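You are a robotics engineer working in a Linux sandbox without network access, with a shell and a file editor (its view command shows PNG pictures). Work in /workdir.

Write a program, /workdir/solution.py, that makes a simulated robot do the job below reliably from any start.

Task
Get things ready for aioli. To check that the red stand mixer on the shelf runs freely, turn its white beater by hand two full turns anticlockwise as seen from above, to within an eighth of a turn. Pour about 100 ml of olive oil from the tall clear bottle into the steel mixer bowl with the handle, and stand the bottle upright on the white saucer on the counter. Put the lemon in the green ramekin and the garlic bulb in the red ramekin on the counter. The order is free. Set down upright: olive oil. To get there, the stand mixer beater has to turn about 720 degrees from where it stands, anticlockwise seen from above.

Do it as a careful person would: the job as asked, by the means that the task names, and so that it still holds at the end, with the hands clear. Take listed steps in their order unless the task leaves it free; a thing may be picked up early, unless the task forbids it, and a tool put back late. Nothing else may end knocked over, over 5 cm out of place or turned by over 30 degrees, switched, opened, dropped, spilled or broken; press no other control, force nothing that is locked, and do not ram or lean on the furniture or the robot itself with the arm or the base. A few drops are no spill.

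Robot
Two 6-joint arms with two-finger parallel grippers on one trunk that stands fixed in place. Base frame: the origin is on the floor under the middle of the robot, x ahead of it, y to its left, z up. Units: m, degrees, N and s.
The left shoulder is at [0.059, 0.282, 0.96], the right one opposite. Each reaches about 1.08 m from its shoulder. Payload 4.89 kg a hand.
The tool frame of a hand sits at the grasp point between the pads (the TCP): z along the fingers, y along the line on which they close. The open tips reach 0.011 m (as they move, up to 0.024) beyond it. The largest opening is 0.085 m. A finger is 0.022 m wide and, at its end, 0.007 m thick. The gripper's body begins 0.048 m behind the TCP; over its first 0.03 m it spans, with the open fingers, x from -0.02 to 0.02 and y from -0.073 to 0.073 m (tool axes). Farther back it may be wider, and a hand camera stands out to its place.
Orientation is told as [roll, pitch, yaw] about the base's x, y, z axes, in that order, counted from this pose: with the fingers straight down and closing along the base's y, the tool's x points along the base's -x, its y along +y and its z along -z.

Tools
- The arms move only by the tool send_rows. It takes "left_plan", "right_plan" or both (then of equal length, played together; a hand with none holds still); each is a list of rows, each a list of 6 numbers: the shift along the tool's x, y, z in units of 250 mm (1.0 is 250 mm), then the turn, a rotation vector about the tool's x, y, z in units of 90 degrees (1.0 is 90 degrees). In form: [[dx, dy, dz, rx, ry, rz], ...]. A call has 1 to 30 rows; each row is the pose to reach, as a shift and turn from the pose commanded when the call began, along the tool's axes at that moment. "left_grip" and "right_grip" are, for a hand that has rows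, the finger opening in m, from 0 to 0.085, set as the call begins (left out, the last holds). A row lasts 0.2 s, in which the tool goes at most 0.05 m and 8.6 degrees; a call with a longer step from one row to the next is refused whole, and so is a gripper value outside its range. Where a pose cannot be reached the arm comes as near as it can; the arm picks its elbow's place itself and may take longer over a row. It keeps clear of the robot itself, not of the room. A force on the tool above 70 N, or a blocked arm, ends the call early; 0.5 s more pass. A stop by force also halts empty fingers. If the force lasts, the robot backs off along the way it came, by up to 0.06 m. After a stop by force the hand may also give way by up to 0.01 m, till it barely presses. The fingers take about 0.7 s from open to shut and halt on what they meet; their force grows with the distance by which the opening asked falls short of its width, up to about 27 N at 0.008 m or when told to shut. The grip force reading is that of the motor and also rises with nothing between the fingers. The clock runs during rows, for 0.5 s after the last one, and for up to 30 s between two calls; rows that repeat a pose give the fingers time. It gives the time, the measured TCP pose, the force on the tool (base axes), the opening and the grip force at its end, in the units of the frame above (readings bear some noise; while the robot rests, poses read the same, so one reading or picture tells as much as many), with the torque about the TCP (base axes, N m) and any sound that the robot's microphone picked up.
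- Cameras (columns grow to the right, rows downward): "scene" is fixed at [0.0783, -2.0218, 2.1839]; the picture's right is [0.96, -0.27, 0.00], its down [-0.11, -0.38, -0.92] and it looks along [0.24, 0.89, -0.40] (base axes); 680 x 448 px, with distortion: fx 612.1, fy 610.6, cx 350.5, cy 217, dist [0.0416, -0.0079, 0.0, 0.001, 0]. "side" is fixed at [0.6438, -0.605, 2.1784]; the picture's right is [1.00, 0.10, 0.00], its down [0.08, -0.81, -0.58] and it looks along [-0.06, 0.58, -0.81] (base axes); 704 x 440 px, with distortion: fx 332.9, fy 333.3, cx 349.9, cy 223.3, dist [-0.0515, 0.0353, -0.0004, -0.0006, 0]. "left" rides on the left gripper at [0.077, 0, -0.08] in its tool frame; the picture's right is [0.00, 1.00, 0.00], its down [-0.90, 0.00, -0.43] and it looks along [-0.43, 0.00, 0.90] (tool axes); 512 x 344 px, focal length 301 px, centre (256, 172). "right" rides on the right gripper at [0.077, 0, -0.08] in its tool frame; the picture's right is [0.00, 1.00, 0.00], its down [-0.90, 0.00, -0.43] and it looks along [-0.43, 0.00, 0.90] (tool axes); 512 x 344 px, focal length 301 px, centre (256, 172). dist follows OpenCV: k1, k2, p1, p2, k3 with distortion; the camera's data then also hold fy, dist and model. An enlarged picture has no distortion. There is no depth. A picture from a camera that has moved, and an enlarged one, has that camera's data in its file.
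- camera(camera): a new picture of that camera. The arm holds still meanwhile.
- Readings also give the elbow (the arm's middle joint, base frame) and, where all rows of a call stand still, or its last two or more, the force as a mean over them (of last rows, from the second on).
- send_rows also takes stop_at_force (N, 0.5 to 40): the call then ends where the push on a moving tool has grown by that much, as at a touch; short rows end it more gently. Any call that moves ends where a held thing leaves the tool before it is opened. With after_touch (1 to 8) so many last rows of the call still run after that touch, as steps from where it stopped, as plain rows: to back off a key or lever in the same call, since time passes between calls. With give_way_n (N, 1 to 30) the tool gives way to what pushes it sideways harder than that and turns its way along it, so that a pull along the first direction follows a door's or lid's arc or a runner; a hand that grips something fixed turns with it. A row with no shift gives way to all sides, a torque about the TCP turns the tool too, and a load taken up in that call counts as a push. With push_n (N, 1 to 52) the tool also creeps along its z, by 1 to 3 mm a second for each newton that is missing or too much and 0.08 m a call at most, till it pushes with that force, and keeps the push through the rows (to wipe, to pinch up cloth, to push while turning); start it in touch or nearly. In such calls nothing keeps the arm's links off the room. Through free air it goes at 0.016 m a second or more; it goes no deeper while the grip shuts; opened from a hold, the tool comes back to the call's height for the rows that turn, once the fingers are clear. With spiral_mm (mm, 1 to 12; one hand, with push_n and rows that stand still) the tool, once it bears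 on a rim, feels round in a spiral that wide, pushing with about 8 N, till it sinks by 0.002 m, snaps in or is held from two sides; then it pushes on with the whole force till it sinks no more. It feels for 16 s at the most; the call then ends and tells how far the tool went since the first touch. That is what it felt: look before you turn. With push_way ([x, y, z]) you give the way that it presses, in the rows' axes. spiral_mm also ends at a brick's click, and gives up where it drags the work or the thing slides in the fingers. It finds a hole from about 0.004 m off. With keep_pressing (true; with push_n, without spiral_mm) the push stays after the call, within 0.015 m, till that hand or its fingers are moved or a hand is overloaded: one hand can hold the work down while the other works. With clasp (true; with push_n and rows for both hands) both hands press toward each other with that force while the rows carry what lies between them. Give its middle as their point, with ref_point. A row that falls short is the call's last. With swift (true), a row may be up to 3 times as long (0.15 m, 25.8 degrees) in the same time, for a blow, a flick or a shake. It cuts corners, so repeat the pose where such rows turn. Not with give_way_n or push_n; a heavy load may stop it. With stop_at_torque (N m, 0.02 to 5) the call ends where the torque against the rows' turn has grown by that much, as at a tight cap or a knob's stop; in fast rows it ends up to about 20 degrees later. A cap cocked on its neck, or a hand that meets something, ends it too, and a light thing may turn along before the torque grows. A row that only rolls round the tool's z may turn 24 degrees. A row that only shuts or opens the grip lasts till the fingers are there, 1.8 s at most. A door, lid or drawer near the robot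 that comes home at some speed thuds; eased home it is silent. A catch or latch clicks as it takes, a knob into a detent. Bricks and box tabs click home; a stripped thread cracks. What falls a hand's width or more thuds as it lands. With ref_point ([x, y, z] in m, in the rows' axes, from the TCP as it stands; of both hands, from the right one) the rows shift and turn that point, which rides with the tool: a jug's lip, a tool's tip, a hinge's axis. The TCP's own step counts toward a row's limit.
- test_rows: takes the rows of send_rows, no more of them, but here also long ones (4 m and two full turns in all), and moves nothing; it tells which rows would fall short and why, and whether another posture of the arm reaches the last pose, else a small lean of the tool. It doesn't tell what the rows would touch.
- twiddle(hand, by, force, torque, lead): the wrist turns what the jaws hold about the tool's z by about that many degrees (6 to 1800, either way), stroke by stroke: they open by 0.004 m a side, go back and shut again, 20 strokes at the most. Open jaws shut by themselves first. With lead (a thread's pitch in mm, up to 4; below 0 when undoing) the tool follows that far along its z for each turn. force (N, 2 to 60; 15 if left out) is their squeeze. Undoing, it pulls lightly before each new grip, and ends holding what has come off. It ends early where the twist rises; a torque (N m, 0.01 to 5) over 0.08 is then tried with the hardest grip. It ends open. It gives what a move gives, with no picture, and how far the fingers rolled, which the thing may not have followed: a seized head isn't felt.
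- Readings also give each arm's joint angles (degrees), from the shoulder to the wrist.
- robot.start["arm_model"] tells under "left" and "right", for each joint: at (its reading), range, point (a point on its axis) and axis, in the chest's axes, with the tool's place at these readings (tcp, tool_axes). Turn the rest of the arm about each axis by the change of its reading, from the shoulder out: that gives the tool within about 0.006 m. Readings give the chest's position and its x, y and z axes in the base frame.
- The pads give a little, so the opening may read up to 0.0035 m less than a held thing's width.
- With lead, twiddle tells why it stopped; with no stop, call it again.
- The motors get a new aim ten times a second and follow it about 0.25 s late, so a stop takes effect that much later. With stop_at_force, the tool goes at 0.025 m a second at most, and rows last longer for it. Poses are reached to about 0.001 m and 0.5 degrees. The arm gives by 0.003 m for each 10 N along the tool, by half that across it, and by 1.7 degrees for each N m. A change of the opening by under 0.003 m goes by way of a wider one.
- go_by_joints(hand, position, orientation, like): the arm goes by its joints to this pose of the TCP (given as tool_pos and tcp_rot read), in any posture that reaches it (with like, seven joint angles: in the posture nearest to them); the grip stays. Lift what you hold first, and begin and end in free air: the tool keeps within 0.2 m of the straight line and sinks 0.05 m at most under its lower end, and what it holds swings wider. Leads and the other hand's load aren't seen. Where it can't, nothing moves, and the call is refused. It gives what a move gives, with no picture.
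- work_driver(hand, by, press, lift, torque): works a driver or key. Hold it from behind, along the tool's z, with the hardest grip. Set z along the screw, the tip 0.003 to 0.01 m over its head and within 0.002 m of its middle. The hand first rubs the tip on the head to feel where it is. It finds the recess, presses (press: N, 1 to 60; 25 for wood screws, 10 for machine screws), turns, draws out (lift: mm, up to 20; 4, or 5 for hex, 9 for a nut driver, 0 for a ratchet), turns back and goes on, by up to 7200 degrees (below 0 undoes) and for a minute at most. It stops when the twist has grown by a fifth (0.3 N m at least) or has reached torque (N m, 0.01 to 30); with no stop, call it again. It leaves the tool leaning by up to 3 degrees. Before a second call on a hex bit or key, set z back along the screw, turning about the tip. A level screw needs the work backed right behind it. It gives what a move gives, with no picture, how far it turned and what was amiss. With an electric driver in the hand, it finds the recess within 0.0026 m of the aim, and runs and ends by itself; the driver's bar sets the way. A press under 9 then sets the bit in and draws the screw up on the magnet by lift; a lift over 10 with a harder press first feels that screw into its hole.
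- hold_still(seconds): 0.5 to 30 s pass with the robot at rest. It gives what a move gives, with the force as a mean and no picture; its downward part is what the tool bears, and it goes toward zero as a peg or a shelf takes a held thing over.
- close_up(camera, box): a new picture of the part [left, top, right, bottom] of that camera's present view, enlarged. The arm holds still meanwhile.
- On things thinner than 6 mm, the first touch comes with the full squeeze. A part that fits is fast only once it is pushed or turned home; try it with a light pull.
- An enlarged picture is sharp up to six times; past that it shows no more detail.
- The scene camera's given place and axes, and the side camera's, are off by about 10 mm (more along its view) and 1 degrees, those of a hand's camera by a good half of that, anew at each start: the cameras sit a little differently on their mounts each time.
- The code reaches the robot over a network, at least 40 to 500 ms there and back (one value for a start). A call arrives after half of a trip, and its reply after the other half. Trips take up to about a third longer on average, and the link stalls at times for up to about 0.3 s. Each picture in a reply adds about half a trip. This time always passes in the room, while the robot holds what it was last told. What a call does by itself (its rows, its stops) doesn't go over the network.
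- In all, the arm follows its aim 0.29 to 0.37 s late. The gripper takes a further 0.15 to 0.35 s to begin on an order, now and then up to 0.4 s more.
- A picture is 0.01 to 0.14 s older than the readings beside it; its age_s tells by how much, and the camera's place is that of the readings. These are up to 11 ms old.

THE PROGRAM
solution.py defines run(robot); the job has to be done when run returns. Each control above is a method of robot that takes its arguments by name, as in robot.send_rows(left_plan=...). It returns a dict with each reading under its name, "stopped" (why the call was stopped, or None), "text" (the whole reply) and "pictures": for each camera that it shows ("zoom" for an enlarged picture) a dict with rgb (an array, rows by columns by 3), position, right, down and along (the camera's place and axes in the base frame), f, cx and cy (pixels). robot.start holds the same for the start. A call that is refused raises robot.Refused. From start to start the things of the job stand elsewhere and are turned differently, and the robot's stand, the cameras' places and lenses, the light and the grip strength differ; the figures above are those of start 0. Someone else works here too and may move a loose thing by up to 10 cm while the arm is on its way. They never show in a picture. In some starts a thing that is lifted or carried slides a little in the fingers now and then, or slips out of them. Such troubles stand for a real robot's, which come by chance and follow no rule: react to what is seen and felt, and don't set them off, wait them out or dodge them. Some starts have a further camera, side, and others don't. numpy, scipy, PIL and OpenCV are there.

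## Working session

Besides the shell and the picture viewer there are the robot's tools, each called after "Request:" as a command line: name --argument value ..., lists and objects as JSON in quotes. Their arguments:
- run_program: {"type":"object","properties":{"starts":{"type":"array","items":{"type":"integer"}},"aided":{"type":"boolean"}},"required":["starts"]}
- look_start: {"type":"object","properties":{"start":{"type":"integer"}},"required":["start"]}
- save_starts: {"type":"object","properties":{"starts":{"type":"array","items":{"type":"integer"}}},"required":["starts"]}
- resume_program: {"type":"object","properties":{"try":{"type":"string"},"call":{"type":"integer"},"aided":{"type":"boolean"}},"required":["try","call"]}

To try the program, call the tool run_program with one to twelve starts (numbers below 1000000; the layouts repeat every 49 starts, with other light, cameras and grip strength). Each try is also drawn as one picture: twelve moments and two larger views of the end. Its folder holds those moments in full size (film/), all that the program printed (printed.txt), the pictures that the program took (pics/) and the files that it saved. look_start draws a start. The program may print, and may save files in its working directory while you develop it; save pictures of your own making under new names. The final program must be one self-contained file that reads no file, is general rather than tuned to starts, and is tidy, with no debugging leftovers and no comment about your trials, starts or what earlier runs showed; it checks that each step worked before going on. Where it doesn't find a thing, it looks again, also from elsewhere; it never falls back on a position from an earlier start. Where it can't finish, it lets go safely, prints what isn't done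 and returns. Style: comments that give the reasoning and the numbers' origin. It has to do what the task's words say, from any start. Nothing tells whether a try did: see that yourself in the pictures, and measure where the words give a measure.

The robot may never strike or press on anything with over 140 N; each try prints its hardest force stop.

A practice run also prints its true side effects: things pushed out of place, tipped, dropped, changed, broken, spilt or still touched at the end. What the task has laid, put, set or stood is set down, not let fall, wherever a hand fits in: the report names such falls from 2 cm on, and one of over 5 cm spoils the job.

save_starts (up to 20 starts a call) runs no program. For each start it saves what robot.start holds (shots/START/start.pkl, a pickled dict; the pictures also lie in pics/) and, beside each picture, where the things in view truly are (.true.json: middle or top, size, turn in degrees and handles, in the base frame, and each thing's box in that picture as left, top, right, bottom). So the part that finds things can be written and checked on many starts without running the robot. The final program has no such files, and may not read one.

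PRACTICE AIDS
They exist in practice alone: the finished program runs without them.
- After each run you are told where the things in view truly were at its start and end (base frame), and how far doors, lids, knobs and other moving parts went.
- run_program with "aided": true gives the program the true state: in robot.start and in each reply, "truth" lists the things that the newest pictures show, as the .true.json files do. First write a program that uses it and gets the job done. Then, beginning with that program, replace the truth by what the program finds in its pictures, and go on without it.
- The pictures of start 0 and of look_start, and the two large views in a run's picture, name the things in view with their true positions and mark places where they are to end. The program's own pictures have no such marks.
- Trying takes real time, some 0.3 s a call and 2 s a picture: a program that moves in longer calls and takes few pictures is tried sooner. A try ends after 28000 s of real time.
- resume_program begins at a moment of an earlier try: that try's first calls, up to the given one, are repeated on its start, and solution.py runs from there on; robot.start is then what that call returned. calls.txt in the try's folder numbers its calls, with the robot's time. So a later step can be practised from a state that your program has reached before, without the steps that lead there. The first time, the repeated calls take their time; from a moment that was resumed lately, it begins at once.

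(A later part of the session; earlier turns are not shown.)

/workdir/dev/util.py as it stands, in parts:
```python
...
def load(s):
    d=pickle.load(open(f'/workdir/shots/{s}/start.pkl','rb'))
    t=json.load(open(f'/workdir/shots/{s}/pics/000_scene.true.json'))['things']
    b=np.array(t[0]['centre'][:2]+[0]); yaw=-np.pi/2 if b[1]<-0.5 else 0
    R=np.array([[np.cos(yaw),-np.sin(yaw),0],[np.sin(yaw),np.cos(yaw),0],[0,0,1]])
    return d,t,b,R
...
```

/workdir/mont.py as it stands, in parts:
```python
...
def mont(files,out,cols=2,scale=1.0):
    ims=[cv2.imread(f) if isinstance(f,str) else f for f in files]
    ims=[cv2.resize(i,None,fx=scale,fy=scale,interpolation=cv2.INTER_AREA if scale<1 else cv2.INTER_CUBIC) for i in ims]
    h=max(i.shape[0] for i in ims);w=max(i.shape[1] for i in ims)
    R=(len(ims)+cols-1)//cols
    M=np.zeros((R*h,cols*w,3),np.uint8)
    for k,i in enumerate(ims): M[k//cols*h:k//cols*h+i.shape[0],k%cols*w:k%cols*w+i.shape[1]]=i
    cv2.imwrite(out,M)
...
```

```bash
cd /workdir/dev; cat parts/p4_job.py
```

```text
# -------------------------------------------------------------------------------- the job
# Where a thing is looked at: the height of its middle and the radius of a ball around it.
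SIGHTS = {"lemon": (0.898, 0.045), "garlic": (0.893, 0.035), "green ramekin": (0.91, 0.05),
          "red ramekin": (0.91, 0.05), "saucer": (0.89, 0.09), "bowl": (0.98, 0.11), "bottle": (1.0, 0.1)}
FRUIT_WAIST = {"lemon": 0.0285, "garlic": 0.021}  # height of the widest part over the counter
FRUIT_AHEAD = 0.005  # of the TCP: the tips then reach 13 mm past its widest part
HOVER = 0.09
LEMON_SLOPE = rad(55)  # tipped so far, it is 67 mm across, and the ramekin 81 mm inside

BEATER_RADIUS, WIRE_RADIUS = 0.052, 0.0045  # to the middle of the frame's wire; of that wire
BEATER_PUSH_Z = 1.549  # a fingertip (22 mm tall) at this height meets the top wire all along
STROKE_END = rad(316)
TIP_WIDTH = 0.016  # of the two shut fingers

GRIP_HEIGHT = 0.085  # over the bottle's foot: on its straight part, near its centre of mass
OIL_WEIGHT = 0.00091 * 9.81  # N per ml
OIL_WANTED = 100
SAFE_TILT = rad(55)  # the oil begins to run at about 95 degrees
POUR_TILT = rad(110)  # past 104 degrees the bottle's shoulder drains, however little is left
FLOW, FLOW_DOUBT = 4.5, 1.0  # ml/s through the spout at that tilt, by weight
TIPPING_TIME = 1.5  # s of full flow that tipping in and out again is worth
WEIGHT_NOISE = 0.16  # N, of the mean force over one second
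# The spout's height at each tilt: as low as lets the bottle's shoulder clear the bowl's rim.
SPOUT_Z = (rad([55, 75, 95, 115]), [1.21, 1.14, 1.085, 1.055])


def stroke_path(angles):
    """Where the fingertips' middle goes (ahead, aside of the axis) to bring a wing to these angles.

    The angles count anticlockwise from the fingers' direction. Up to 180 degrees the side of the
    finger sweeps the wing's outer wire along; from there on its end pushes the wing away, first
    with its right corner and past 270 degrees with its left one.
    """
    wing = np.stack([np.cos(angles), np.sin(angles)], -1)
    behind = WIRE_RADIUS * np.stack([np.sin(angles), -np.cos(angles)], -1)
    sweep = BEATER_RADIUS * wing + [0.014, WIRE_RADIUS + TIP_WIDTH / 2]
    corner = np.interp(angles, rad([255, 285]), [TIP_WIDTH / 2, -TIP_WIDTH / 2])
    radius = np.interp(angles, rad([255, 285]), [0.038, 0.029])
    push = radius[:, None] * wing + behind + corner[:, None] * [0, 1]
    return np.where((angles <= np.pi)[:, None], sweep, push)


def bottle_axes(heading, pitch, lean=(0.0, 0.0)):
    """Tool axes that hold the bottle from the side, camera below, the fingers pitched down.

    lean tilts the bottle's top by an angle that is split into ahead and to the left.
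    """
    tipped = Rotation.from_rotvec(np.reshape(np.asarray(lean) @ [[0, 1, 0], [-1, 0, 0]], (-1, 3))).as_matrix()
    upright = tool_axes(np.array([0.0, 1.0, 0.0]), np.array([np.cos(pitch), 0, -np.sin(pitch)]))
    return turn(UP, heading) @ tipped.reshape(np.shape(lean)[:-1] + (3, 3)) @ upright


def bottle_poses(states, pitch):
    """TCP and tool axes for states of the held bottle: (x, y, z, heading, lean ahead, lean left)."""
    return states[..., :3], bottle_axes(states[..., 3], pitch, states[..., 4:])


def bottle_balls(pitch):
    """The held bottle as balls in the tool frame."""
    heights = np.array([0.03, 0.065, 0.1, 0.135, 0.17, 0.205, 0.245, 0.275, 0.3])
    radii = [0.04, 0.037, 0.037, 0.032, 0.025, 0.017, 0.019, 0.008, 0.008]
    return np.column_stack([np.outer(heights - GRIP_HEIGHT, UP) @ bottle_axes(0.0, pitch), radii])


def pour_states(bowl, heading, swing, short, tilt):
    """States with the spout over the bowl, short of its middle, tilted swing to the heading's left."""
    heading, swing, short, tilt = np.broadcast_arrays(heading, swing, short, tilt)
    toward = level(heading + swing)
    spout = bowl * [1, 1, 0] - short[..., None] * toward + np.interp(tilt, *SPOUT_Z)[..., None] * UP
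    along = np.sin(tilt)[..., None] * toward + np.cos(tilt)[..., None] * UP
    return np.concatenate([spout - (BOTTLE_HEIGHT - GRIP_HEIGHT) * along,
                           heading[..., None], tilt[..., None] * level(swing)[..., :2]], -1)


def merit(gap, q, enough):
    """How good a run of poses (first axis) is: its least gap, up to enough, less its strain."""
    return np.minimum(gap.min(0), enough) - 0.02 * strain(q).max(0)


class Cook:
    """The steps of the job."""

    def __init__(self, robot):
        self.robot = robot
        self.world = World()
        self.arms = Driver(robot, self.world)
        self.lemon_heading = 0.0
        self.turned = None  # the beater's angle in the room, counted on through the turns
        self.beater_goal = None
        self.bottle_turn = None  # heading and lean of the held bottle
        self.weighings, self.flow, self.run_time = [], FLOW, 0.0

    # ------------------------------------------------------------------------- looking
    def picture(self, hand):
        return View(self.robot.camera(camera=hand)["pictures"][hand], self.world, hand)

    def look(self, target, size, distance, elevation, hands=HANDS, skip=(), unlike=(), alone=True):
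        """Bring a hand's camera to a good place and take a picture of the target."""
        options = {hand: self.arms.viewpoint(hand, target, size, distance, elevation, skip, unlike, alone)
                   for hand in hands}
        hand = min(options, key=lambda h: options[h][0])
        if not np.isfinite(options[hand][0]):
            return None
        if alone:
            self.arms.park(other(hand))
        self.arms.go(hand, options[hand][1])
        return self.picture(hand)

    def look_at(self, name, hands=HANDS, unlike=(), alone=True):
        height, size = SIGHTS[name]
        target = self.world.things[name] * [1, 1, 0] + height * UP
        # The fingers leave some 17 degrees free around the aim, which sets the least distance.
        nearest = max(0.22, 3.6 * size)
        elevation = (20, 60) if name == "bottle" else (45, 90)
        return (self.look(target, size, (nearest, nearest + 0.14), elevation, hands, (name,), unlike, alone)
                or self.look(target, size, (nearest, 0.8), (15, 90), hands, (name,), unlike, alone))

    def survey(self, views):
        """Add pictures until every part of the counter is in two of them."""
        u, v = np.meshgrid(np.arange(-0.4, 0.25, 0.04), np.arange(-1.0, 0.3, 0.04))
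        cells = self.world.to_base(np.stack([u, v, 0 * u + 0.9], -1))
        tried = np.zeros(u.shape)
        for _ in range(9):
            count = sum(view.project(cells)[1] * (np.linalg.norm(cells - view.eye, axis=-1) < 0.8) for view in views)
            lacking = ndimage.gaussian_filter(np.choose(np.minimum(count, 2), [1.0, 0.3, 0.0]), 2.5, mode="constant")
            best = np.unravel_index(np.argmax(lacking * (1 - tried)), u.shape)
            if lacking[best] < 0.17:
                break
            tried[np.hypot(u - u[best], v - v[best]) < 0.1] = 1
            view = self.look(cells[best], 0.1, (0.42, 0.6), (50, 90))
            if view:
                views.append(view)

    # ---------------------------------------------------------------------- the beater
    def beater_poses(self, heading, tips, drop=0.0):
        """Poses with level, shut fingers whose tips are at (ahead, aside) of the beater's axis."""
        ahead, aside = level(heading), level(heading + np.pi / 2)
        p = (self.world.origin + (BEATER_PUSH_Z - drop) * UP
             + (tips[:, :1] - finger_reach(0)) * ahead + tips[:, 1:] * aside)
        return p, np.broadcast_to(tool_axes(aside, ahead), (len(p), 3, 3))

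    def plan_beater(self):
        """The hand and heading that leave the most room all through a stroke."""
        tips = np.vstack([stroke_path(np.linspace(rad(105), STROKE_END, 12)), [(-0.09, 0.07), (-0.09, -0.04)]])
        best = (0.0, None, None)
        for hand in HANDS:
            for slant in rad(np.arange(-50, 51, 5)):
                heading = self.world.yaw + slant
                q = np.vstack([inverse(hand, *self.beater_poses(heading, tips)),
                               inverse(hand, *self.beater_poses(heading, np.array([[-0.16, 0]]), 0.04))])
                gap = self.arms.gap_alone(hand, q, ("beater",), 0.0)
                score = merit(gap, q, 0.03) + 0.1 * np.minimum(gap, 0.04).mean() - 0.002 * abs(slant)
                if gap.min() > 0.004 and score > best[0]:
                    best = score, hand, heading
        if best[1] is None:
            raise Stuck("neither arm reaches the beater")
        return best[1:]

    def turn_beater(self):
        """Push the beater round with a fingertip, half a turn a stroke, and read its angle after each."""
        hand, heading = self.plan_beater()
        self.arms.park(other(hand))
        self.arms.grip(hand, 0.0)
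        (watch,), (axes,) = self.beater_poses(heading, np.array([[-0.16, 0]]), 0.04)
        self.arms.go(hand, inverse(hand, watch, axes))
        for _ in range(14):
            seen = self.read_beater(hand)
            # The frame looks the same every half turn; a stroke ends far nearer than that to its aim.
            self.turned = seen if self.turned is None else self.turned + wrap(seen - self.turned, np.pi)
            if self.beater_goal is None:
                self.beater_goal = self.turned + 4 * np.pi
            missing = self.beater_goal - self.turned
            if abs(missing) < rad(10):
                self.arms.grip(hand, OPEN)
                return f"the beater has turned {720 - np.degrees(missing):.0f} degrees"
            self.stroke(hand, heading, missing)
            self.arms.line(hand, watch, axes)
        raise Stuck("the beater does not follow the finger")

    def stroke(self, hand, heading, missing):
        """One push on the nearer wing, by at most the missing angle; mirrored if that is below 0."""
        way = np.sign(missing)
        wing = wrap(way * (self.turned + self.world.yaw - heading) - rad(208), np.pi) + rad(208)
        end = min(STROKE_END, wing + abs(missing))
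        angles = np.linspace(wing - rad(15), end, 300)
        tips = stroke_path(angles)
        if wing < np.pi:  # come in well to the side of the wire
            tips[:, 1] += 0.012 * np.clip(1 - (angles - angles[0]) / rad(20), 0, 1)
        ends = np.array([(-0.085, tips[0, 1]), (-0.085, tips[-1, 1])])
        (before, after), _ = self.beater_poses(heading, ends * [1, way])
        p, axes = self.beater_poses(heading, tips * [1, way])
        self.arms.line(hand, before, axes[0])
        # The beater takes under 2 N; much more means that the finger is on something else.
        stopped = self.arms.line(hand, p[0], stop_at_force=10) or self.arms.follow(hand, p, axes, stop_at_force=10)
        if stopped:
            at = (self.arms.pose(hand)[0] - self.world.origin) @ level(heading + np.pi / 2)
            after = self.beater_poses(heading, np.array([[-0.085, at]]))[0][0]
            end = max(wing, angles[np.argmin(np.linalg.norm(p - self.arms.pose(hand)[0], axis=1))])
        self.turned += way * (end - wing)
        self.arms.line(hand, after, pace=0.5)

    # ---------------------------------------------------------------- lemon and garlic
    def plan_pick(self, hand, fruit, slant):
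        """(merit, TCP, axes) of the best grip across the fruit, tilted by about the slant."""
        closing = (self.lemon_heading + rad([82, 90, 98, -82, -90, -98]) if fruit == "lemon"
                   else rad(np.arange(0, 360, 15)))
        closing, tilt, lean = mesh(closing, rad(np.arange(-60, 61, 10)), rad([-12, 0, 12]))
        y = level(closing)
        axes = turn(level(closing - np.pi / 2), lean) @ turn(y, tilt) @ tool_axes(y, -UP)
        p = self.world.things[fruit] + FRUIT_WAIST[fruit] * UP - FRUIT_AHEAD * axes[..., 2]
        way = np.concatenate([p - np.linspace(0, HOVER, 5)[:, None, None] * axes[..., 2], [p + HOVER * UP]])
        q = inverse(hand, way, np.broadcast_to(axes, way.shape + (3,)))
        # The tips come near the counter in any grip, so the things around count apart from it.
        gap = self.arms.gap_alone(hand, q, (fruit,), OPEN, None)
        around = self.arms.gap_alone(hand, q, (fruit, "counter"), OPEN, None)
        score = merit(np.where(gap < 0.002, -1, around), q, 0.03) - 0.008 * np.abs(tilt - slant) - 0.03 * np.abs(lean)
        if fruit == "lemon":
            score -= 0.03 * np.abs(np.cos(closing - self.lemon_heading))
        score -= 0.001 * np.nan_to_num(np.linalg.norm((q[-2] - self.world.joints[hand]) * JOINT_WEIGHT, axis=1))
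        best = np.argmax(score)
        return score[best], p[best], axes[best]

    def plan_place(self, hand, fruit, cup, picked):
        """(merit, TCP, axes) that bring the fruit, picked with those axes, lowest into the ramekin."""
        closing, tilt, over = mesh(rad(np.arange(0, 360, 15)), rad(np.arange(-60, 61, 7.5)), [0, 0.008, 0.016, 0.026])
        y = level(closing)
        axes = turn(y, tilt) @ tool_axes(y, -UP)
        slope = np.arccos(np.clip(axes[:, 2] @ picked[2], -1, 1))  # how far the fruit is tipped
        waist = FRUIT_WAIST[fruit]
        over_floor = np.hypot(FRUIT_SIZE[fruit][0] / 2 * np.sin(slope), waist * np.cos(slope))
        p = (self.world.things[cup] * [1, 1, 0] - FRUIT_AHEAD * axes[..., 2]
             + (RAMEKIN_FLOOR_Z + over_floor + over)[:, None] * UP)
        way = p + np.linspace(0, HOVER - 0.02, 3)[:, None, None] * UP
        q = inverse(hand, way, np.broadcast_to(axes, way.shape + (3,)))
        opening = FRUIT_SIZE[fruit][1]
        around = self.arms.gap_alone(hand, q, (fruit, cup, "counter"), opening + 0.01, None)
        rim = self.arms.gap_alone(hand, q[0], (fruit,), opening - 0.004, None)
        score = merit(np.where(rim < -0.001, -1, around), q, 0.025) - 0.008 * np.abs(tilt) - 0.4 * over
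        # The lemon is longer than the ramekin is wide: it only goes in end first.
        score -= 0.03 * np.maximum(LEMON_SLOPE - slope, 0) if fruit == "lemon" else 0.002 * slope
        score -= 0.001 * np.nan_to_num(np.linalg.norm((q[-1] - self.world.joints[hand]) * JOINT_WEIGHT, axis=1))
        best = np.argmax(score)
        return score[best], p[best], axes[best]

    def pick(self, hand, fruit, slant):
        """Take the fruit up. Returns the tool's axes, or None if the fingers missed or lost it."""
        for _ in range(5):
            score, p, axes = self.plan_pick(hand, fruit, slant)
            if score < -0.03:
                raise Stuck(f"there is no room to grip the {fruit}")
            self.arms.go(hand, inverse(hand, p - HOVER * axes[:, 2], axes))
            # It may have been moved while the arm was on its way.
            planned, heading = self.world.things[fruit], self.lemon_heading
            self.locate(fruit, hand, self.picture(hand))
            moved = self.world.things[fruit] - planned
            if (np.linalg.norm(moved) < 0.012 and abs(wrap(self.lemon_heading - heading, np.pi)) < rad(12)
                    and np.linalg.norm(self.arms.pose(hand)[0] - p + HOVER * axes[:, 2]) < 0.01):
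                break
        else:
            raise Stuck(f"the {fruit} does not stay where it is seen")
        p = p + moved
        self.arms.line(hand, p - 0.05 * axes[:, 2], pace=0.5)
        self.picture(hand)  #DEV
        if not self.arms.line(hand, p, stop_at_force=5):
            self.arms.grip(hand, 0.0)
        if not self.holds(hand, fruit):
            print("MISSED", fruit, self.arms.width(hand))  #DEV
            self.arms.grip(hand, OPEN)
            self.arms.line(hand, p - HOVER * axes[:, 2], pace=0.5)
            return None
        self.world.load[hand] = np.array([(0, 0, FRUIT_AHEAD, FRUIT_SIZE[fruit][0] / 2)])
        self.arms.shift(hand, HOVER * UP, pace=0.4)
        self.picture(hand)  #DEV
        return axes if self.holds(hand, fruit) else None

    def holds(self, hand, name):
        """Whether the fingers stand as far apart as that thing is wide."""
        low, high = (0.055, 0.074) if name == "bottle" else (0.035, 0.074)
        return low < self.arms.width(hand) < high

    def place(self, hand, fruit, cup, picked):
        """Lower the fruit into the ramekin until it touches, and let go. False if it was lost."""
        for _ in range(5):
            score, p, axes = self.plan_place(hand, fruit, cup, picked)
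            if score < -0.06:
                raise Stuck(f"the {cup} is out of reach")
            self.arms.go(hand, inverse(hand, p + (HOVER - 0.02) * UP, axes), pace=0.6, skip=(fruit,))
            if not self.holds(hand, fruit):
                return False
            planned = self.world.things[cup]
            self.locate(cup, hand, self.picture(hand))
            moved = self.world.things[cup] - planned
            if np.linalg.norm(moved) < 0.012 and np.linalg.norm(self.arms.pose(hand)[0] - p - (HOVER - 0.02) * UP) < 0.01:
                break
        else:
            raise Stuck(f"the {cup} does not stay where it is seen")
        p = p + moved
        self.arms.line(hand, p + 0.055 * UP, pace=0.4)
        stopped = self.arms.line(hand, p - 0.006 * UP, stop_at_force=3)
        print("PLACE", fruit, hand, "tilts", np.degrees(np.arcsin([picked[2, 0], axes[2, 0]])).round(), "plan z", p[2].round(3), "over", (self.arms.pose(hand)[0] - p)[2].round(3), bool(stopped), self.arms.width(hand))  #DEV
        # Only a little wider: the ramekin's wall is close behind the fingers.
        self.arms.grip(hand, self.arms.width(hand) + 0.009)
        self.world.load[hand] = None
        self.world.things[fruit] = self.world.things[cup] + (RAMEKIN_FLOOR_Z - COUNTER_Z) * UP
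        self.arms.line(hand, p + 0.025 * UP, pace=0.15)
        self.arms.line(hand, p + (HOVER - 0.02) * UP, pace=0.5)
        return True

    def put_in(self, fruit, cup):
        def worth(option):
            score, _, axes = self.plan_pick(option[0], fruit, option[1])
            return score + self.plan_place(option[0], fruit, cup, axes)[0]

        slants = [-LEMON_SLOPE / 2, LEMON_SLOPE / 2] if fruit == "lemon" else [0.0]
        for _ in range(4):
            hand, slant = max(((h, s) for h in HANDS for s in slants), key=worth)
            self.arms.park(other(hand))
            self.locate(cup, hand)
            self.locate(fruit, hand)
            picked = self.pick(hand, fruit, slant)
            placed = picked is not None and self.place(hand, fruit, cup, picked)
            self.world.load[hand] = None
            self.arms.grip(hand, OPEN)
            if placed and self.lies_in(fruit, cup, hand):
                return f"the {fruit} is in the {cup}"
        raise Stuck(f"the {fruit} does not stay in the fingers or in the {cup}")

    # ------------------------------------------------------------------------- the oil
    def plan_side_grip(self, hand, pitch, foot, near=None):
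        """(merit, heading) for coming level to the bottle, or leaving it, where its foot is."""
        heading = rad(np.arange(-180, 180, 5))
        p = foot + GRIP_HEIGHT * UP
        way = np.concatenate([p - np.linspace(0, HOVER, 4)[:, None, None] * level(heading),
                              [p + 0.06 * UP + 0 * level(heading)]])
        q = inverse(hand, way, np.broadcast_to(bottle_axes(heading, pitch), way.shape + (3,)))
        gap = self.arms.gap_alone(hand, q, ("bottle",), OPEN, None)
        # The bottle's upper part must clear the arm and the room, held as well as from the hover.
        for i, back in ((0, 0.0), (3, HOVER)):
            neck = bottle_balls(pitch)[3:] + np.append(back * bottle_axes(0.0, pitch)[0], 0)
            gap[i] = self.arms.gap_alone(hand, q[i], ("bottle",), OPEN, neck)
        # With the last two joints near their middles, the way to and from the pouring is free.
        score = merit(gap, q, 0.035) - 0.003 * np.nan_to_num(np.abs(q[0, :, 4] - np.pi / 2) + np.abs(q[0, :, 5]))
        if near is not None:
            score -= 0.003 * np.abs(wrap(heading - near))
        return score.max(), heading[np.argmax(score)]

    def plan_pour(self, hand, pitch, near):
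        """(merit, heading, swing, short) for pouring, if possible near a given heading.

        A roll about the fingers' heading (a swing of 90 degrees) is best: the pads then bear the
        bottle's weight flat on, not by friction.
        """
        heading, side, skew, short = mesh(rad(np.arange(-180, 180, 10)), [1, -1], rad([-36, -18, 0, 18, 36]), [0.005, 0.025])
        swing = side * np.pi / 2 + skew
        states = pour_states(self.world.things["bowl"], heading, swing, short, SPOUT_Z[0][:, None])
        q = inverse(hand, *bottle_poses(states, pitch))
        gap = self.arms.gap_alone(hand, q, ("bottle",), 0.069, bottle_balls(pitch))
        score = merit(gap, q, 0.03) - 0.012 * np.abs(skew) - 0.2 * short - 0.005 * np.abs(wrap(heading - near))
        best = np.argmax(score)
        return score[best], heading[best], swing[best], short[best]

    def saucer_floor(self):
        return self.world.things["saucer"] + (SAUCER_FLOOR_Z - COUNTER_Z) * UP

    def carry(self, hand, pitch, goal):
        """Take the bottle to a state, never tilted so far that it runs."""
        start = np.append(self.arms.commanded[hand][0], self.bottle_turn)
        goal = np.concatenate([goal[:3], [start[3] + wrap(goal[3] - start[3])], goal[4:]])
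        # On the way it may lean by up to 35 degrees, which takes the wrist round its straight position.
        low = np.append(np.minimum(start, goal)[:4] - [0.25, 0.25, 0, 1], rad([-25, -25]))
        high = np.append(np.maximum(start, goal)[:4] + [0.25, 0.25, 0.2, 1], rad([25, 25]))
        self.arms.travel(hand, start, goal, lambda states: inverse(hand, *bottle_poses(states, pitch)),
                         lambda: self.arms.rng.uniform(low, high), np.array([1, 1, 1, 0.3, 0.3, 0.3]), 0.5)
        self.bottle_turn = goal[3:]
        if not self.holds(hand, "bottle"):
            raise Stuck("the bottle has slipped out of the fingers")

    def weigh(self, hand, seconds, running=False):
        """Add a weighing of the bottle to the record, and work out the flow from all of them."""
        reply = self.arms.note(self.robot.hold_still(seconds=seconds))
        self.weighings.append((self.run_time + running * seconds / 2, -reply[hand + "_mean force"][2], seconds))
        times, weights, lengths = np.array(self.weighings).T
        # Least squares for weight = full weight - flow * time run, with the usual flow as one more row.
        trust = np.append(np.sqrt(lengths) / WEIGHT_NOISE, 1 / FLOW_DOUBT)
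        rows = np.vstack([np.column_stack([np.ones_like(times), -OIL_WEIGHT * times]), [0, 1]])
        self.flow = np.linalg.lstsq(rows * trust[:, None], np.append(weights, FLOW) * trust, rcond=None)[0][1]
        print("  weigh", np.round(self.weighings[-1], 3), round(self.flow, 2))  #DEV
        if not self.holds(hand, "bottle"):
            raise Stuck("the bottle has slipped out of the fingers")

    def take_bottle(self, hand, pitch):
        for _ in range(5):
            self.locate("bottle", hand)
            foot = self.world.things["bottle"]
            score, heading = self.plan_side_grip(hand, pitch, foot)
            if score < -0.005:
                raise Stuck("there is no room to grip the bottle")
            axes = bottle_axes(heading, pitch)
            self.arms.go(hand, inverse(hand, foot + GRIP_HEIGHT * UP - HOVER * level(heading), axes))
            self.locate("bottle", hand, self.picture(hand))
            if np.linalg.norm(self.world.things["bottle"] - foot) > 0.012:
                continue
            # A little short of its axis, so that the palm stays clear of the glass.
            p = self.world.things["bottle"] + GRIP_HEIGHT * UP - 0.003 * level(heading)
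            self.arms.line(hand, p - 0.06 * level(heading), pace=0.4)
            self.picture(hand)  #DEV
            if not self.arms.line(hand, p, stop_at_force=2.5):
                self.arms.grip(hand, 0.0)
            if self.holds(hand, "bottle"):
                del self.world.things["bottle"]
                self.world.load[hand] = bottle_balls(pitch)
                self.bottle_turn = np.array([heading, 0, 0])
                self.arms.shift(hand, 0.06 * UP, pace=0.3)
                return
            self.arms.grip(hand, OPEN)
            self.arms.line(hand, p - HOVER * level(heading), pace=0.4)
        raise Stuck("the fingers do not get round the bottle")

    def pour(self, hand, pitch):
        """Pour by weight: four fifths at first, then what a long weighing finds missing."""
        self.weigh(hand, 30)
        self.picture(hand)  #DEV
        for _ in range(4):
            score, heading, swing, short = self.plan_pour(hand, pitch, self.bottle_turn[0])
            print("POUR", hand, np.degrees([pitch, heading, swing]).round(), short, round(score, 3))  #DEV
            if score < -0.015:
                raise Stuck("the bowl is out of reach")
            bowl = self.world.things["bowl"]
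            self.carry(hand, pitch, pour_states(bowl, heading, swing, short, SAFE_TILT))
            self.picture(hand)  #DEV
            self.watch("bowl", other(hand))
            if np.linalg.norm(self.world.things["bowl"] - bowl) < 0.015:
                break
        else:
            raise Stuck("the bowl does not stay where it is seen")

        def tip(start, end):
            states = pour_states(bowl, heading, swing, short, np.linspace(start, end, 200))
            return self.arms.follow(hand, *bottle_poses(states, pitch), 0.6)

        for aim, settle in ((0.8 * OIL_WANTED, 30), (OIL_WANTED, 15), (OIL_WANTED, 15)):
            if self.flow * self.run_time > OIL_WANTED - 6:
                break
            if tip(SAFE_TILT, POUR_TILT):
                raise Stuck("the bottle has met something over the bowl")
            before, began = self.run_time + TIPPING_TIME, self.arms.readings["clock"]
            while True:
                self.run_time = before + self.arms.readings["clock"] - began
                left = aim / max(self.flow, 1.0) - self.run_time
                if left < 0.5:
                    break
                self.weigh(hand, min(left, 5), running=True)
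            tip(POUR_TILT, SAFE_TILT)
            self.weigh(hand, settle)
        print("POURED", self.flow * self.run_time, (self.weighings[0][1] - self.weighings[-1][1]) / OIL_WEIGHT)  #DEV

    def stand_bottle(self, hand, pitch):
        """Lower the bottle onto the saucer until it bears, let go and back out."""
        for _ in range(4):
            foot = self.saucer_floor()
            score, heading = self.plan_side_grip(hand, pitch, foot, self.bottle_turn[0])
            p = foot + GRIP_HEIGHT * UP - 0.003 * level(heading)
            self.carry(hand, pitch, np.array([*(p + 0.06 * UP), heading, 0, 0]))
            self.picture(hand)  #DEV
            self.watch("saucer", other(hand))
            if np.linalg.norm(self.saucer_floor() - foot) < 0.012:
                break
        else:
            raise Stuck("the saucer does not stay where it is seen")
        stopped = self.arms.line(hand, p - 0.02 * UP, stop_at_force=4)
        print("STAND", stopped is not None, self.arms.pose(hand)[0] - p)  #DEV
        self.arms.grip(hand, OPEN)
        self.world.load[hand] = None
        self.world.things["bottle"] = foot
        self.arms.shift(hand, -HOVER * level(heading), pace=0.3)
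        self.picture(hand)  #DEV

    def oil(self):
        def worst(option):
            score, heading = self.plan_side_grip(*option, self.world.things["bottle"])
            return min(score, self.plan_pour(*option, heading)[0],
                       self.plan_side_grip(*option, self.saucer_floor(), heading)[0]) - 0.02 * option[1]

        hand, pitch = max(((h, p) for h in HANDS for p in rad([22, 29])), key=worst)
        self.arms.park(other(hand))
        self.locate("saucer", hand)
        self.locate("bowl", hand)
        self.take_bottle(hand, pitch)
        self.pour(hand, pitch)
        self.stand_bottle(hand, pitch)
        self.locate("bottle", hand)
        return f"{self.flow * self.run_time:.0f} ml of oil are in the bowl and the bottle stands on the saucer"
```

```bash
cd /workdir/dev; cat aid.py aided.py fake.py collect.py; ls ../runs/011_start2 | head -20; ls ../shots | wc -l; cat ../mont.py
```

```text
def truth_of(robot):
    T={}
    for x in robot.start['truth']:
        n=x['name']
        n={'olive oil bottle':'bottle','mixer bowl':'bowl','garlic bulb':'garlic','stand mixer beater':'beater'}.get(n,n)
        if n=='ramekin': n='red ramekin' if 'green ramekin' in T else 'green ramekin'
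        T[n]=x
    return T
def named(tr):
    class R: start={'truth':tr}
    return truth_of(R)
def setup(robot):
    W=World(); T=truth_of(robot); b=np.array(T['beater']['centre']); W.origin=b*[1,1,0]; W.yaw=-np.pi/2 if b[1]<-0.5 else 0.
    for n in SECTIONS: W.things[n]=np.array(T[n]['centre'][:2]+[COUNTER_Z])
    W.surveyed=True
    D=Driver(robot,W); D.choose_rests(); return W,D,T
import pickle,time,traceback
class Spy(Driver):
    def note(s,reply):
        r=Driver.note(s,reply)
        if 'truth' in reply and hasattr(s,'cook'): s.cook.see(named(reply['truth']))
        if reply.get('stopped') and 'asked' not in str(reply['stopped']): print('   stopped:',str(reply['stopped'])[:110],reply.get('clock'))
        return r
class Aided(Cook):
    log=[]; tag=''
    def picture(s,hand):
        r=s.robot.camera(camera=hand); v=View(r['pictures'][hand],s.world,hand); v.truth=named(r['truth'])
        s.log.append(dict(tag=s.tag,hand=hand,pic=r['pictures'][hand],truth=v.truth,pose=s.arms.pose(hand),width=s.arms.width(hand),opening=dict(s.world.opening),joints=dict(s.world.joints),load=dict(s.world.load),clock=s.arms.readings['clock']))
        s.see(v.truth)
        for n,c in s.last.items():
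            p,ax=s.arms.pose(hand)
            if s.world.load[hand] is not None and n in v.truth and np.linalg.norm(c-p)<0.1 and n in('lemon','garlic','bottle'): print('   in hand',n,((c-p)@ax*1000).round(),'tilt',v.truth[n]['tilt'],'w',s.arms.width(hand),'t',s.arms.readings['clock'])
        return v
    def see(s,T):
        for n in SECTIONS:
            if n in T:
                c=np.array(T[n]['centre']); P=[s.arms.pose(h)[0] for h in HANDS]
                if n in s.last and np.linalg.norm(c-s.last[n])>0.004 and not any(s.world.load[h] is not None and np.linalg.norm(p-c)<0.1 for h,p in zip(HANDS,P)): print('   moved',n,s.last[n],'->',c,T[n].get('tilt'),'t',s.arms.readings['clock'],s.tag,'dist',[round(float(np.linalg.norm(p-s.last[n])),2) for p in P])
                s.last[n]=c
    def read_beater(s,hand):
        s.tag='beater'; a=s.picture(hand).truth['beater']['now']; return rad(90+a)
    def locate(s,name,hand,view=None):
        s.tag=name+(' near' if view else ''); 
        if view is not None: s.log[-1]['tag']=s.tag
        view=view or s.look_at(name,(hand,))
        if name not in view.truth: print('NOT SEEN',name); view=s.look_at(name,(hand,)) if s.world.load[hand] is None else view
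        if name in view.truth:
            t=view.truth[name]; s.world.things[name]=np.array(t['centre'][:2]+[max(t['foot_top_z'][0],COUNTER_Z) if name in FRUIT_SIZE else COUNTER_Z])
            if name=='lemon': s.lemon_heading=rad(t['yaw'])
        s.tag='other'
    def watch(s,name,hand):
        s.tag='watch '+name; v=s.look_at(name,(hand,),alone=False)
        if v is None or name not in v.truth: print('NO WATCH',name,v is None)
        else: s.world.things[name]=np.array(v.truth[name]['centre'][:2]+[COUNTER_Z])
        s.arms.park(hand); s.tag='other'
    def lies_in(s,fruit,cup,hand):
        s.tag='check '+fruit; v=s.look_at(cup,(hand,)); d=s.last[fruit]-s.last[cup]; print('IN',fruit,d,v.truth.get(fruit,{}).get('tilt')); return np.hypot(*d[:2])<0.03
def run(robot):
    np.set_printoptions(precision=3,suppress=True); t0=time.time()
    c=Aided(robot); W=c.world; c.arms=A=Spy(robot,W); T=truth_of(robot); c.last={}; c.log=[]; c.see(T); A.cook=c
    b=np.array(T['beater']['centre']); W.origin=b*[1,1,0]; W.yaw=-np.pi/2 if b[1]<-0.5 else 0.
    def step(f,*a):
        try: r=f(*a)
        except Exception: r=None; traceback.print_exc(file=__import__('sys').stdout,limit=-2)
        print(r,'real',round(time.time()-t0),'sim',A.readings['clock'])
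        pickle.dump(dict(start=robot.start,log=c.log,origin=W.origin,yaw=W.yaw),open('views.pkl','wb'))
    def survey():
        V=[View(robot.start['pictures'][h],W,h) for h in HANDS]; [A.withdraw(h) for h in HANDS]; A.choose_rests(); c.tag='survey'; c.survey(V)
        for n in SECTIONS: W.things[n]=np.array([*c.last[n][:2],COUNTER_Z])
        c.lemon_heading=rad(next(e['truth']['lemon']['yaw'] for e in [dict(truth=T)]+c.log if 'lemon' in e['truth']))
        for n in('bottle','bowl'):
            c.tag=n; v=c.look_at(n); c.look_at(n,unlike=[v.eye])
        W.surveyed=True
        hand,heading=c.plan_beater()
        c.tag='beater far'; v=c.look(W.origin+1.51*UP,0.06,(0.26,0.36),(-10,15),(hand,),skip=('beater',)); c.look(W.origin+1.51*UP,0.06,(0.26,0.36),(-10,15),(hand,),skip=('beater',),unlike=[v.eye])
    step(survey); step(c.turn_beater); step(c.put_in,'lemon','green ramekin'); step(c.put_in,'garlic','red ramekin'); step(c.oil)
    for h in HANDS: A.park(h)
"""Kinematic stand-in for the robot, to catch crashes without a run."""
import sys,json,pickle,numpy as np,os
exec(open('/workdir/solution.py').read())
class Fake:
    class Refused(Exception): pass
    def __init__(s,n):
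        s.start=pickle.load(open(f'/workdir/shots/{n}/start.pkl','rb')); s.truth=json.load(open(f'/workdir/shots/{n}/pics/000_scene.true.json'))['things']
        have={(t['name'],tuple(t['centre'])) for t in s.truth}
        for f in('side','left','right'):
            for t in json.load(open(f'/workdir/shots/{n}/pics/000_{f}.true.json'))['things']:
                if (t['name'],tuple(t['centre'])) not in have: s.truth.append(t); have.add((t['name'],tuple(t['centre'])))
        s.start['truth']=s.truth; s.r=dict(s.start); s.T=named(s.truth); s.held={h:None for h in HANDS}; s.n=0
        s.pose={h:(np.array(s.r[h+'_tool_pos']),FINGERS_DOWN.copy()) for h in HANDS}; s.w=6.7
    def send_rows(s,**k):
        for h in HANDS:
            if h+'_plan' in k:
                rows=np.array(k[h+'_plan']); assert 1<=len(rows)<=30; p0,a0=s.pose[h]; pl,al=p0,a0
                for r in rows:
                    p=p0+a0@r[:3]*.25; a=a0@Rotation.from_rotvec(r[3:]*np.pi/2).as_matrix()
                    assert np.linalg.norm(p-pl)<=.05 and Rotation.from_matrix(al.T@a).magnitude()<=rad(8.6),'step'
                    pl,al=p,a
                    if np.isnan(inverse(h,p,a)[0]): s.n+=1
                s.pose[h]=p,a; s.r['clock']+=.2*len(rows)+.7; q=inverse(h,p,a)
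                if not np.isnan(q[0]): s.r[h+'_joint angles']=list(np.insert(np.degrees(q),2,0))
                s.r[h+'_tool_pos']=list(p); s.r[h+'_tcp_rot']=list(Rotation.from_matrix(a@FINGERS_DOWN).as_euler('xyz',degrees=True))
                if s.held[h]: n,off=s.held[h]; s.T[n]['centre']=list(p+a@off)
                if h+'_grip' in k:
                    g=k[h+'_grip']; assert 0<=g<=.085; s.held[h]=None
                    for n,w,d in(('lemon',.055,.02),('garlic',.055,.02),('bottle',.065,.08)):
                        if g<w and np.linalg.norm(p-s.T[n]['centre'])<d: g=w; s.held[h]=n,(s.T[n]['centre']-p)@a
                    s.r[h+'_gripper_width']=g
        s.T['beater']['now']=COOK[0].turned and np.degrees(COOK[0].turned)-90 or 0
        return dict(s.r)
    def hold_still(s,seconds):
        assert .5<=seconds<=30; s.r['clock']+=seconds+.3; return dict(s.r,**{h+'_mean force':[0,0,-(6.7-OIL_WEIGHT*4*COOK[0].run_time)] for h in HANDS})
    def camera(s,camera):
        p,a=s.pose[camera]; ax=CAMERA_AXES@a.T; s.T['beater']['now']=COOK[0].turned and np.degrees(COOK[0].turned)-90 or 0
        return dict(truth=s.truth,pictures={camera:dict(s.start['pictures'][camera],position=p+a@CAMERA_IN_TOOL,right=ax[0],down=ax[1],along=ax[2])})
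COOK=[0]; oi=Cook.__init__
def ni(s,r): oi(s,r); COOK[0]=s
Cook.__init__=ni
os.makedirs('/tmp/fake',exist_ok=True); os.chdir('/tmp/fake')
for n in sys.argv[1:]:
    print('== start',n); f=Fake(n); run(f); print('rows without a pose',f.n)
import pickle,time,traceback
class Aided(Cook):
    log=[]; tag=''
    def picture(s,hand):
        r=s.robot.camera(camera=hand); v=View(r['pictures'][hand],s.world,hand); v.truth=named(r['truth'])
        s.log.append(dict(tag=s.tag,hand=hand,pic=r['pictures'][hand],truth=v.truth,pose=s.arms.pose(hand),width=s.arms.width(hand),opening=dict(s.world.opening),joints=dict(s.world.joints),load=dict(s.world.load),clock=s.arms.readings['clock']))
        s.see(v.truth); return v
    def see(s,T):
        for n in SECTIONS:
            if n in T:
                c=np.array(T[n]['centre'])
                if n in s.last and (np.linalg.norm(c-s.last[n])>0.004): print('   moved',n,s.last[n],'->',c,T[n].get('tilt'),'t',s.arms.readings['clock'],s.tag)
                s.last[n]=c
                if s.world.surveyed: s.world.things[n]=np.array([c[0],c[1],COUNTER_Z])
                if n=='lemon': s.lemon_heading=rad(T[n]['yaw'])
def run(robot):
    np.set_printoptions(precision=3,suppress=True); t0=time.time(); print('wall',t0)
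    c=Aided(robot); c.log=[]; W=c.world; A=c.arms; T=truth_of(robot); c.last={}; c.see(T)
    b=np.array(T['beater']['centre']); W.origin=b*[1,1,0]; W.yaw=-np.pi/2 if b[1]<-0.5 else 0.
    def mark(t): print(t,'real',round(time.time()-t0),'sim',A.readings['clock'],len(c.log))
    def step(f):
        try: f()
        except Exception: traceback.print_exc(file=__import__('sys').stdout,limit=-1)
        mark(f.__name__)
    def survey():
        A.choose_rests(); c.tag='survey'; c.survey([View(robot.start['pictures'][h],W,h) for h in HANDS])
        for n in SECTIONS: W.things[n]=np.array([*c.last[n][:2],COUNTER_Z])
        for n in('bottle','bowl'):
            c.tag=n; v=c.look_at(n); c.look_at(n,unlike=[v.eye])
        W.surveyed=True
    def beater():
        hand,heading=c.plan_beater()
        c.tag='beater far'; v=c.look(W.origin+1.51*UP,0.06,(0.26,0.36),(-10,15),(hand,),skip=('beater',)); c.look(W.origin+1.51*UP,0.06,(0.26,0.36),(-10,15),(hand,),skip=('beater',),unlike=[v.eye])
        A.grip(hand,0.0); (watch,),(axes,)=c.beater_poses(heading,np.array([[-0.16,0]]),0.04); A.go(hand,inverse(hand,watch,axes))
        c.tag='beater'; c.picture(hand); c.turned=rad(90); c.stroke(hand,heading,rad(30+(b[0]*1e5)%100)); A.line(hand,watch,axes); c.picture(hand); A.grip(hand,OPEN)
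    def fruits():
        for f,cup in(('lemon','green ramekin'),('garlic','red ramekin')):
            hand=max(HANDS,key=lambda h:min(c.plan_pick(h,f)[0],c.plan_place(h,f,cup,np.array([0,0,FRUIT_AHEAD]))[0]))
            c.tag=cup; c.look_at(cup,(hand,)); c.tag=f; c.look_at(f,(hand,))
            sc,p,ax=c.plan_pick(hand,f); A.go(hand,inverse(hand,p-HOVER*ax[:,2],ax)); c.tag=f+' near'; c.picture(hand)
    def oil():
        def worst(o): return min(c.plan_side_grip(*o,W.things['bottle'])[0],c.plan_pour(*o)[0],c.plan_side_grip(*o,c.saucer_floor())[0])-0.02*o[1]
        hand,pitch=max(((h,p) for h in HANDS for p in rad([22,29])),key=worst)
        for n in('saucer','bowl','bottle'): c.tag=n; c.look_at(n,(hand,))
        foot=W.things['bottle']; sc,heading=c.plan_side_grip(hand,pitch,foot); ax=bottle_axes(heading,pitch)
        A.go(hand,inverse(hand,foot+GRIP_HEIGHT*UP-HOVER*level(heading),ax)); c.tag='bottle near'; c.picture(hand)
    for f in(survey,beater,fruits,oil): step(f)
    pickle.dump(dict(start=robot.start,log=c.log,origin=W.origin,yaw=W.yaw),open('views.pkl','wb')); print('wall',time.time())
calls.txt
film
film.png
pics
printed.txt
solution.py
views.pkl
53
import sys,cv2,numpy as np
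def mont(files,out,cols=2,scale=1.0):
    ims=[cv2.imread(f) if isinstance(f,str) else f for f in files]
    ims=[cv2.resize(i,None,fx=scale,fy=scale,interpolation=cv2.INTER_AREA if scale<1 else cv2.INTER_CUBIC) for i in ims]
    h=max(i.shape[0] for i in ims);w=max(i.shape[1] for i in ims)
    R=(len(ims)+cols-1)//cols
    M=np.zeros((R*h,cols*w,3),np.uint8)
    for k,i in enumerate(ims): M[k//cols*h:k//cols*h+i.shape[0],k%cols*w:k%cols*w+i.shape[1]]=i
    cv2.imwrite(out,M)
if __name__=='__main__':
    mont(sys.argv[4:],sys.argv[1],int(sys.argv[2]),float(sys.argv[3]))
```

View /workdir/start0/pics/000_scene.png

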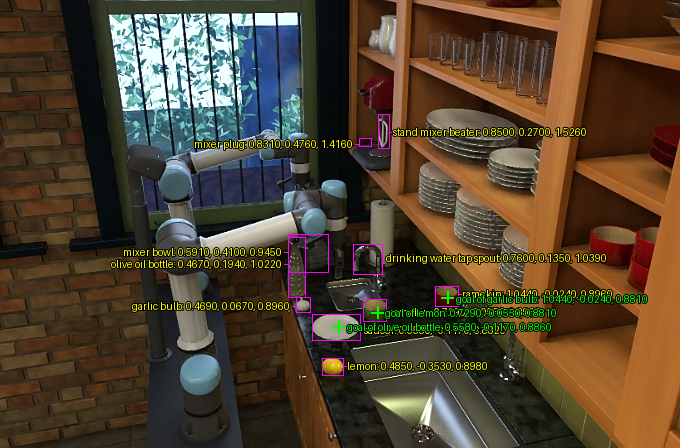

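```bash
cd /workdir/dev; python3 - <<'E'
from util import *
S=sorted(int(s) for s in os.listdir('../shots'))
for s in S:
    d,t,b,R=load(s)
    sc=d['pictures']['scene']
    print(s,b[:2].round(3),np.round(sc['position'],2),np.round(sc['along'],2),round(sc['f']),sc['rgb'].shape[:2],list(d['pictures']),np.round(d['left_tool_pos'],2))
ims=[]
for s in (0,1,9,18,23,35,7,44,84):
    d,t,b,R=load(s); ims.append(d['pictures']['scene']['rgb'][:,:,::-1])
mont(ims,'/tmp/a.png',3,0.75)
E
```

```text
0 [0.85 0.27] [ 0.08 -2.02  2.18] [ 0.24  0.89 -0.4 ] 612 (448, 680) ['scene', 'right', 'left', 'side'] [0.51 0.28 1.23]
1 [0.85 0.27] [-0.12 -1.19  1.59] [ 0.52  0.81 -0.27] 458 (448, 680) ['scene', 'right', 'left', 'side'] [0.51 0.28 1.23]
2 [0.8  0.32] [ 0.08 -1.99  2.22] [ 0.22  0.88 -0.43] 612 (448, 680) ['scene', 'right', 'left', 'side'] [0.51 0.28 1.23]
3 [0.85 0.32] [-0.15 -1.53  1.63] [ 0.45  0.87 -0.22] 612 (448, 680) ['scene', 'right', 'left', 'side'] [0.51 0.28 1.23]
4 [0.8  0.27] [ 0.14 -1.26  1.66] [ 0.36  0.88 -0.31] 447 (448, 680) ['scene', 'right', 'left', 'side'] [0.51 0.28 1.23]
5 [0.8  0.27] [ 0.32 -1.54  1.95] [ 0.16  0.91 -0.38] 585 (448, 680) ['scene', 'right', 'left', 'side'] [0.51 0.28 1.23]
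6 [0.8  0.27] [ 0.11 -1.    1.58] [ 0.39  0.85 -0.36] 324 (448, 680) ['scene', 'right', 'left', 'side'] [0.51 0.28 1.23]
7 [0.85 0.27] [-0.86 -2.19  2.33] [ 0.52  0.77 -0.36] 612 (448, 680) ['scene', 'right', 'left', 'side'] [0.51 0.28 1.23]
8 [0.8  0.27] [-0.07 -1.53  1.65] [ 0.37  0.9  -0.22] 606 (448, 680) ['scene', 'right', 'left', 'side'] [0.51 0.28 1.23]
9 [0.65 0.62] [-0.54  0.75  1.73] [ 0.86 -0.36 -0.36] 412 (448, 680) ['scene', 'right', 'left', 'side'] [0.51 0.28 1.23]
10 [0.8  0.27] [ 0.23 -1.2   1.77] [ 0.27  0.89 -0.37] 439 (448, 680) ['scene', 'right', 'left', 'side'] [0.51 0.28 1.23]
11 [0.85 0.32] [-0.18 -1.94  2.18] [ 0.32  0.86 -0.39] 612 (448, 680) ['scene', 'right', 'left', 'side'] [0.51 0.28 1.23]
12 [0.85 0.27] [ 0.44 -1.34  1.74] [ 0.11  0.93 -0.36] 442 (448, 680) ['scene', 'right', 'left', 'side'] [0.51 0.28 1.23]
13 [0.8  0.27] [-0.   -1.12  1.71] [ 0.49  0.81 -0.33] 451 (448, 680) ['scene', 'right', 'left', 'side'] [0.51 0.28 1.23]
14 [0.8  0.27] [ 0.09 -1.65  1.7 ] [ 0.29  0.92 -0.25] 595 (448, 680) ['scene', 'right', 'left', 'side'] [0.51 0.28 1.23]
15 [0.8  0.27] [ 0.42 -1.02  1.57] [ 0.13  0.93 -0.34] 321 (448, 680) ['scene', 'right', 'left', 'side'] [0.51 0.28 1.23]
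16 [0.8  0.27] [ 0.2  -1.5   1.94] [ 0.24  0.89 -0.38] 581 (448, 680) ['scene', 'right', 'left', 'side'] [0.51 0.28 1.23]
17 [0.8  0.32] [ 0.41 -0.9   1.57] [ 0.18  0.92 -0.34] 320 (448, 680) ['scene', 'right', 'left', 'side'] [0.51 0.28 1.23]
18 [0.75 0.42] [ 0.44 -0.89  1.54] [ 0.11  0.94 -0.32] 325 (448, 680) ['scene', 'right', 'left', 'side'] [0.51 0.28 1.23]
19 [0.8  0.27] [ 0.36 -0.94  1.49] [ 0.16  0.95 -0.27] 327 (448, 680) ['scene', 'right', 'left', 'side'] [0.51 0.28 1.23]
20 [0.75 0.27] [ 0.2  -0.92  1.54] [ 0.4   0.86 -0.32] 322 (448, 680) ['scene', 'right', 'left', 'side'] [0.51 0.28 1.23]
21 [0.85 0.32] [ 0.25 -1.69  1.67] [ 0.21  0.95 -0.24] 599 (448, 680) ['scene', 'right', 'left', 'side'] [0.51 0.28 1.23]
22 [0.75 0.32] [ 0.31 -0.97  1.52] [ 0.25  0.92 -0.31] 328 (448, 680) ['scene', 'right', 'left', 'side'] [0.51 0.28 1.23]
23 [0.75 0.27] [ 0.52 -1.01  1.49] [ 0.07  0.96 -0.28] 350 (448, 680) ['scene', 'right', 'left', 'side'] [0.33 0.29 0.96]
24 [0.85 0.32] [ 0.1  -1.05  1.67] [ 0.44  0.85 -0.28] 485 (448, 680) ['scene', 'right', 'left', 'side'] [0.51 0.28 1.23]
25 [0.85 0.27] [ 0.4  -1.26  1.63] [ 0.17  0.94 -0.28] 453 (448, 680) ['scene', 'right', 'left', 'side'] [0.51 0.28 1.23]
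26 [0.75 0.27] [ 0.11 -0.96  1.64] [ 0.38  0.83 -0.4 ] 317 (448, 680) ['scene', 'right', 'left', 'side'] [0.51 0.28 1.23]
27 [0.75 0.27] [ 0.17 -0.9   1.54] [ 0.34  0.89 -0.32] 321 (448, 680) ['scene', 'right', 'left', 'side'] [0.51 0.28 1.23]
28 [0.8  0.27] [-0.17 -1.53  1.71] [ 0.43  0.86 -0.26] 591 (448, 680) ['scene', 'right', 'left', 'side'] [0.51 0.28 1.23]
29 [0.85 0.32] [ 0.34 -1.2   1.71] [ 0.2   0.92 -0.33] 444 (448, 680) ['scene', 'right', 'left', 'side'] [0.51 0.28 1.23]
30 [0.75 0.27] [-0.23 -1.56  1.65] [ 0.42  0.88 -0.22] 606 (448, 680) ['scene', 'right', 'left', 'side'] [0.51 0.28 1.23]
31 [0.8  0.27] [-0.02 -1.63  1.76] [ 0.36  0.89 -0.28] 584 (448, 680) ['scene', 'right', 'left', 'side'] [0.51 0.28 1.23]
32 [0.8  0.27] [ 0.1  -1.64  1.65] [ 0.28  0.93 -0.22] 607 (448, 680) ['scene', 'right', 'left', 'side'] [0.51 0.28 1.23]
33 [0.8  0.27] [ 0.09 -1.23  1.54] [ 0.38  0.9  -0.22] 473 (448, 680) ['scene', 'right', 'left', 'side'] [0.51 0.28 1.23]
34 [0.85 0.32] [ 0.44 -1.23  1.67] [ 0.17  0.94 -0.3 ] 464 (448, 680) ['scene', 'right', 'left', 'side'] [0.51 0.28 1.23]
35 [ 0.67 -1.  ] [-0.85 -0.46  1.71] [ 0.94 -0.06 -0.35] 421 (448, 680) ['scene', 'right', 'left', 'side'] [0.51 0.28 1.23]
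36 [0.75 0.27] [ 0.1  -1.75  1.64] [ 0.24  0.94 -0.22] 608 (448, 680) ['scene', 'right', 'left', 'side'] [0.51 0.28 1.23]
37 [0.8  0.27] [-0.42 -1.89  2.08] [ 0.48  0.8  -0.36] 612 (448, 680) ['scene', 'right', 'left', 'side'] [0.51 0.28 1.23]
38 [0.75 0.32] [ 0.04 -0.93  1.58] [ 0.44  0.82 -0.37] 320 (448, 680) ['scene', 'right', 'left', 'side'] [0.51 0.28 1.23]
39 [0.8  0.32] [ 0.06 -1.09  1.6 ] [ 0.41  0.87 -0.26] 458 (448, 680) ['scene', 'right', 'left', 'side'] [0.51 0.28 1.23]
40 [0.85 0.32] [-0.01 -1.22  1.58] [ 0.48  0.84 -0.26] 459 (448, 680) ['scene', 'right', 'left', 'side'] [0.51 0.28 1.23]
41 [0.75 0.32] [ 0.05 -2.07  2.14] [ 0.2   0.91 -0.38] 612 (448, 680) ['scene', 'right', 'left', 'side'] [0.51 0.28 1.23]
42 [0.85 0.27] [ 0.14 -1.65  1.59] [ 0.29  0.94 -0.19] 612 (448, 680) ['scene', 'right', 'left', 'side'] [0.51 0.28 1.23]
43 [0.8  0.27] [ 0.15 -1.3   1.6 ] [ 0.29  0.92 -0.27] 455 (448, 680) ['scene', 'right', 'left', 'side'] [0.51 0.28 1.23]
44 [0.85 0.32] [-0.35 -1.39  1.87] [ 0.58  0.74 -0.34] 582 (448, 680) ['scene', 'right', 'left', 'side'] [0.51 0.28 1.23]
45 [0.8  0.27] [ 0.01 -1.58  2.03] [ 0.3   0.86 -0.42] 556 (448, 680) ['scene', 'right', 'left', 'side'] [0.51 0.28 1.23]
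46 [0.8  0.27] [ 0.14 -1.31  1.65] [ 0.33  0.89 -0.3 ] 448 (448, 680) ['scene', 'right', 'left', 'side'] [0.51 0.28 1.23]
47 [0.85 0.32] [ 0.31 -0.98  1.5 ] [ 0.29  0.91 -0.3 ] 328 (448, 680) ['scene', 'right', 'left', 'side'] [0.51 0.28 1.23]
48 [0.85 0.27] [-0.14 -1.02  1.55] [ 0.57  0.79 -0.23] 470 (448, 680) ['scene', 'right', 'left', 'side'] [0.51 0.28 1.23]
49 [0.85 0.27] [ 0.46 -1.29  1.73] [ 0.16  0.92 -0.35] 447 (448, 680) ['scene', 'right', 'left', 'side'] [0.51 0.28 1.23]
58 [0.65 0.62] [-0.91  0.7   1.84] [ 0.9  -0.26 -0.34] 565 (448, 680) ['scene', 'right', 'left', 'side'] [0.51 0.28 1.23]
84 [ 0.67 -1.  ] [-1.2  -0.31  1.71] [ 0.95 -0.12 -0.27] 562 (448, 680) ['scene', 'right', 'left', 'side'] [0.51 0.28 1.23]
133 [ 0.67 -1.  ] [-0.79 -0.2   1.77] [ 0.9  -0.21 -0.39] 424 (448, 680) ['scene', 'right', 'left', 'side'] [0.51 0.28 1.23]
```

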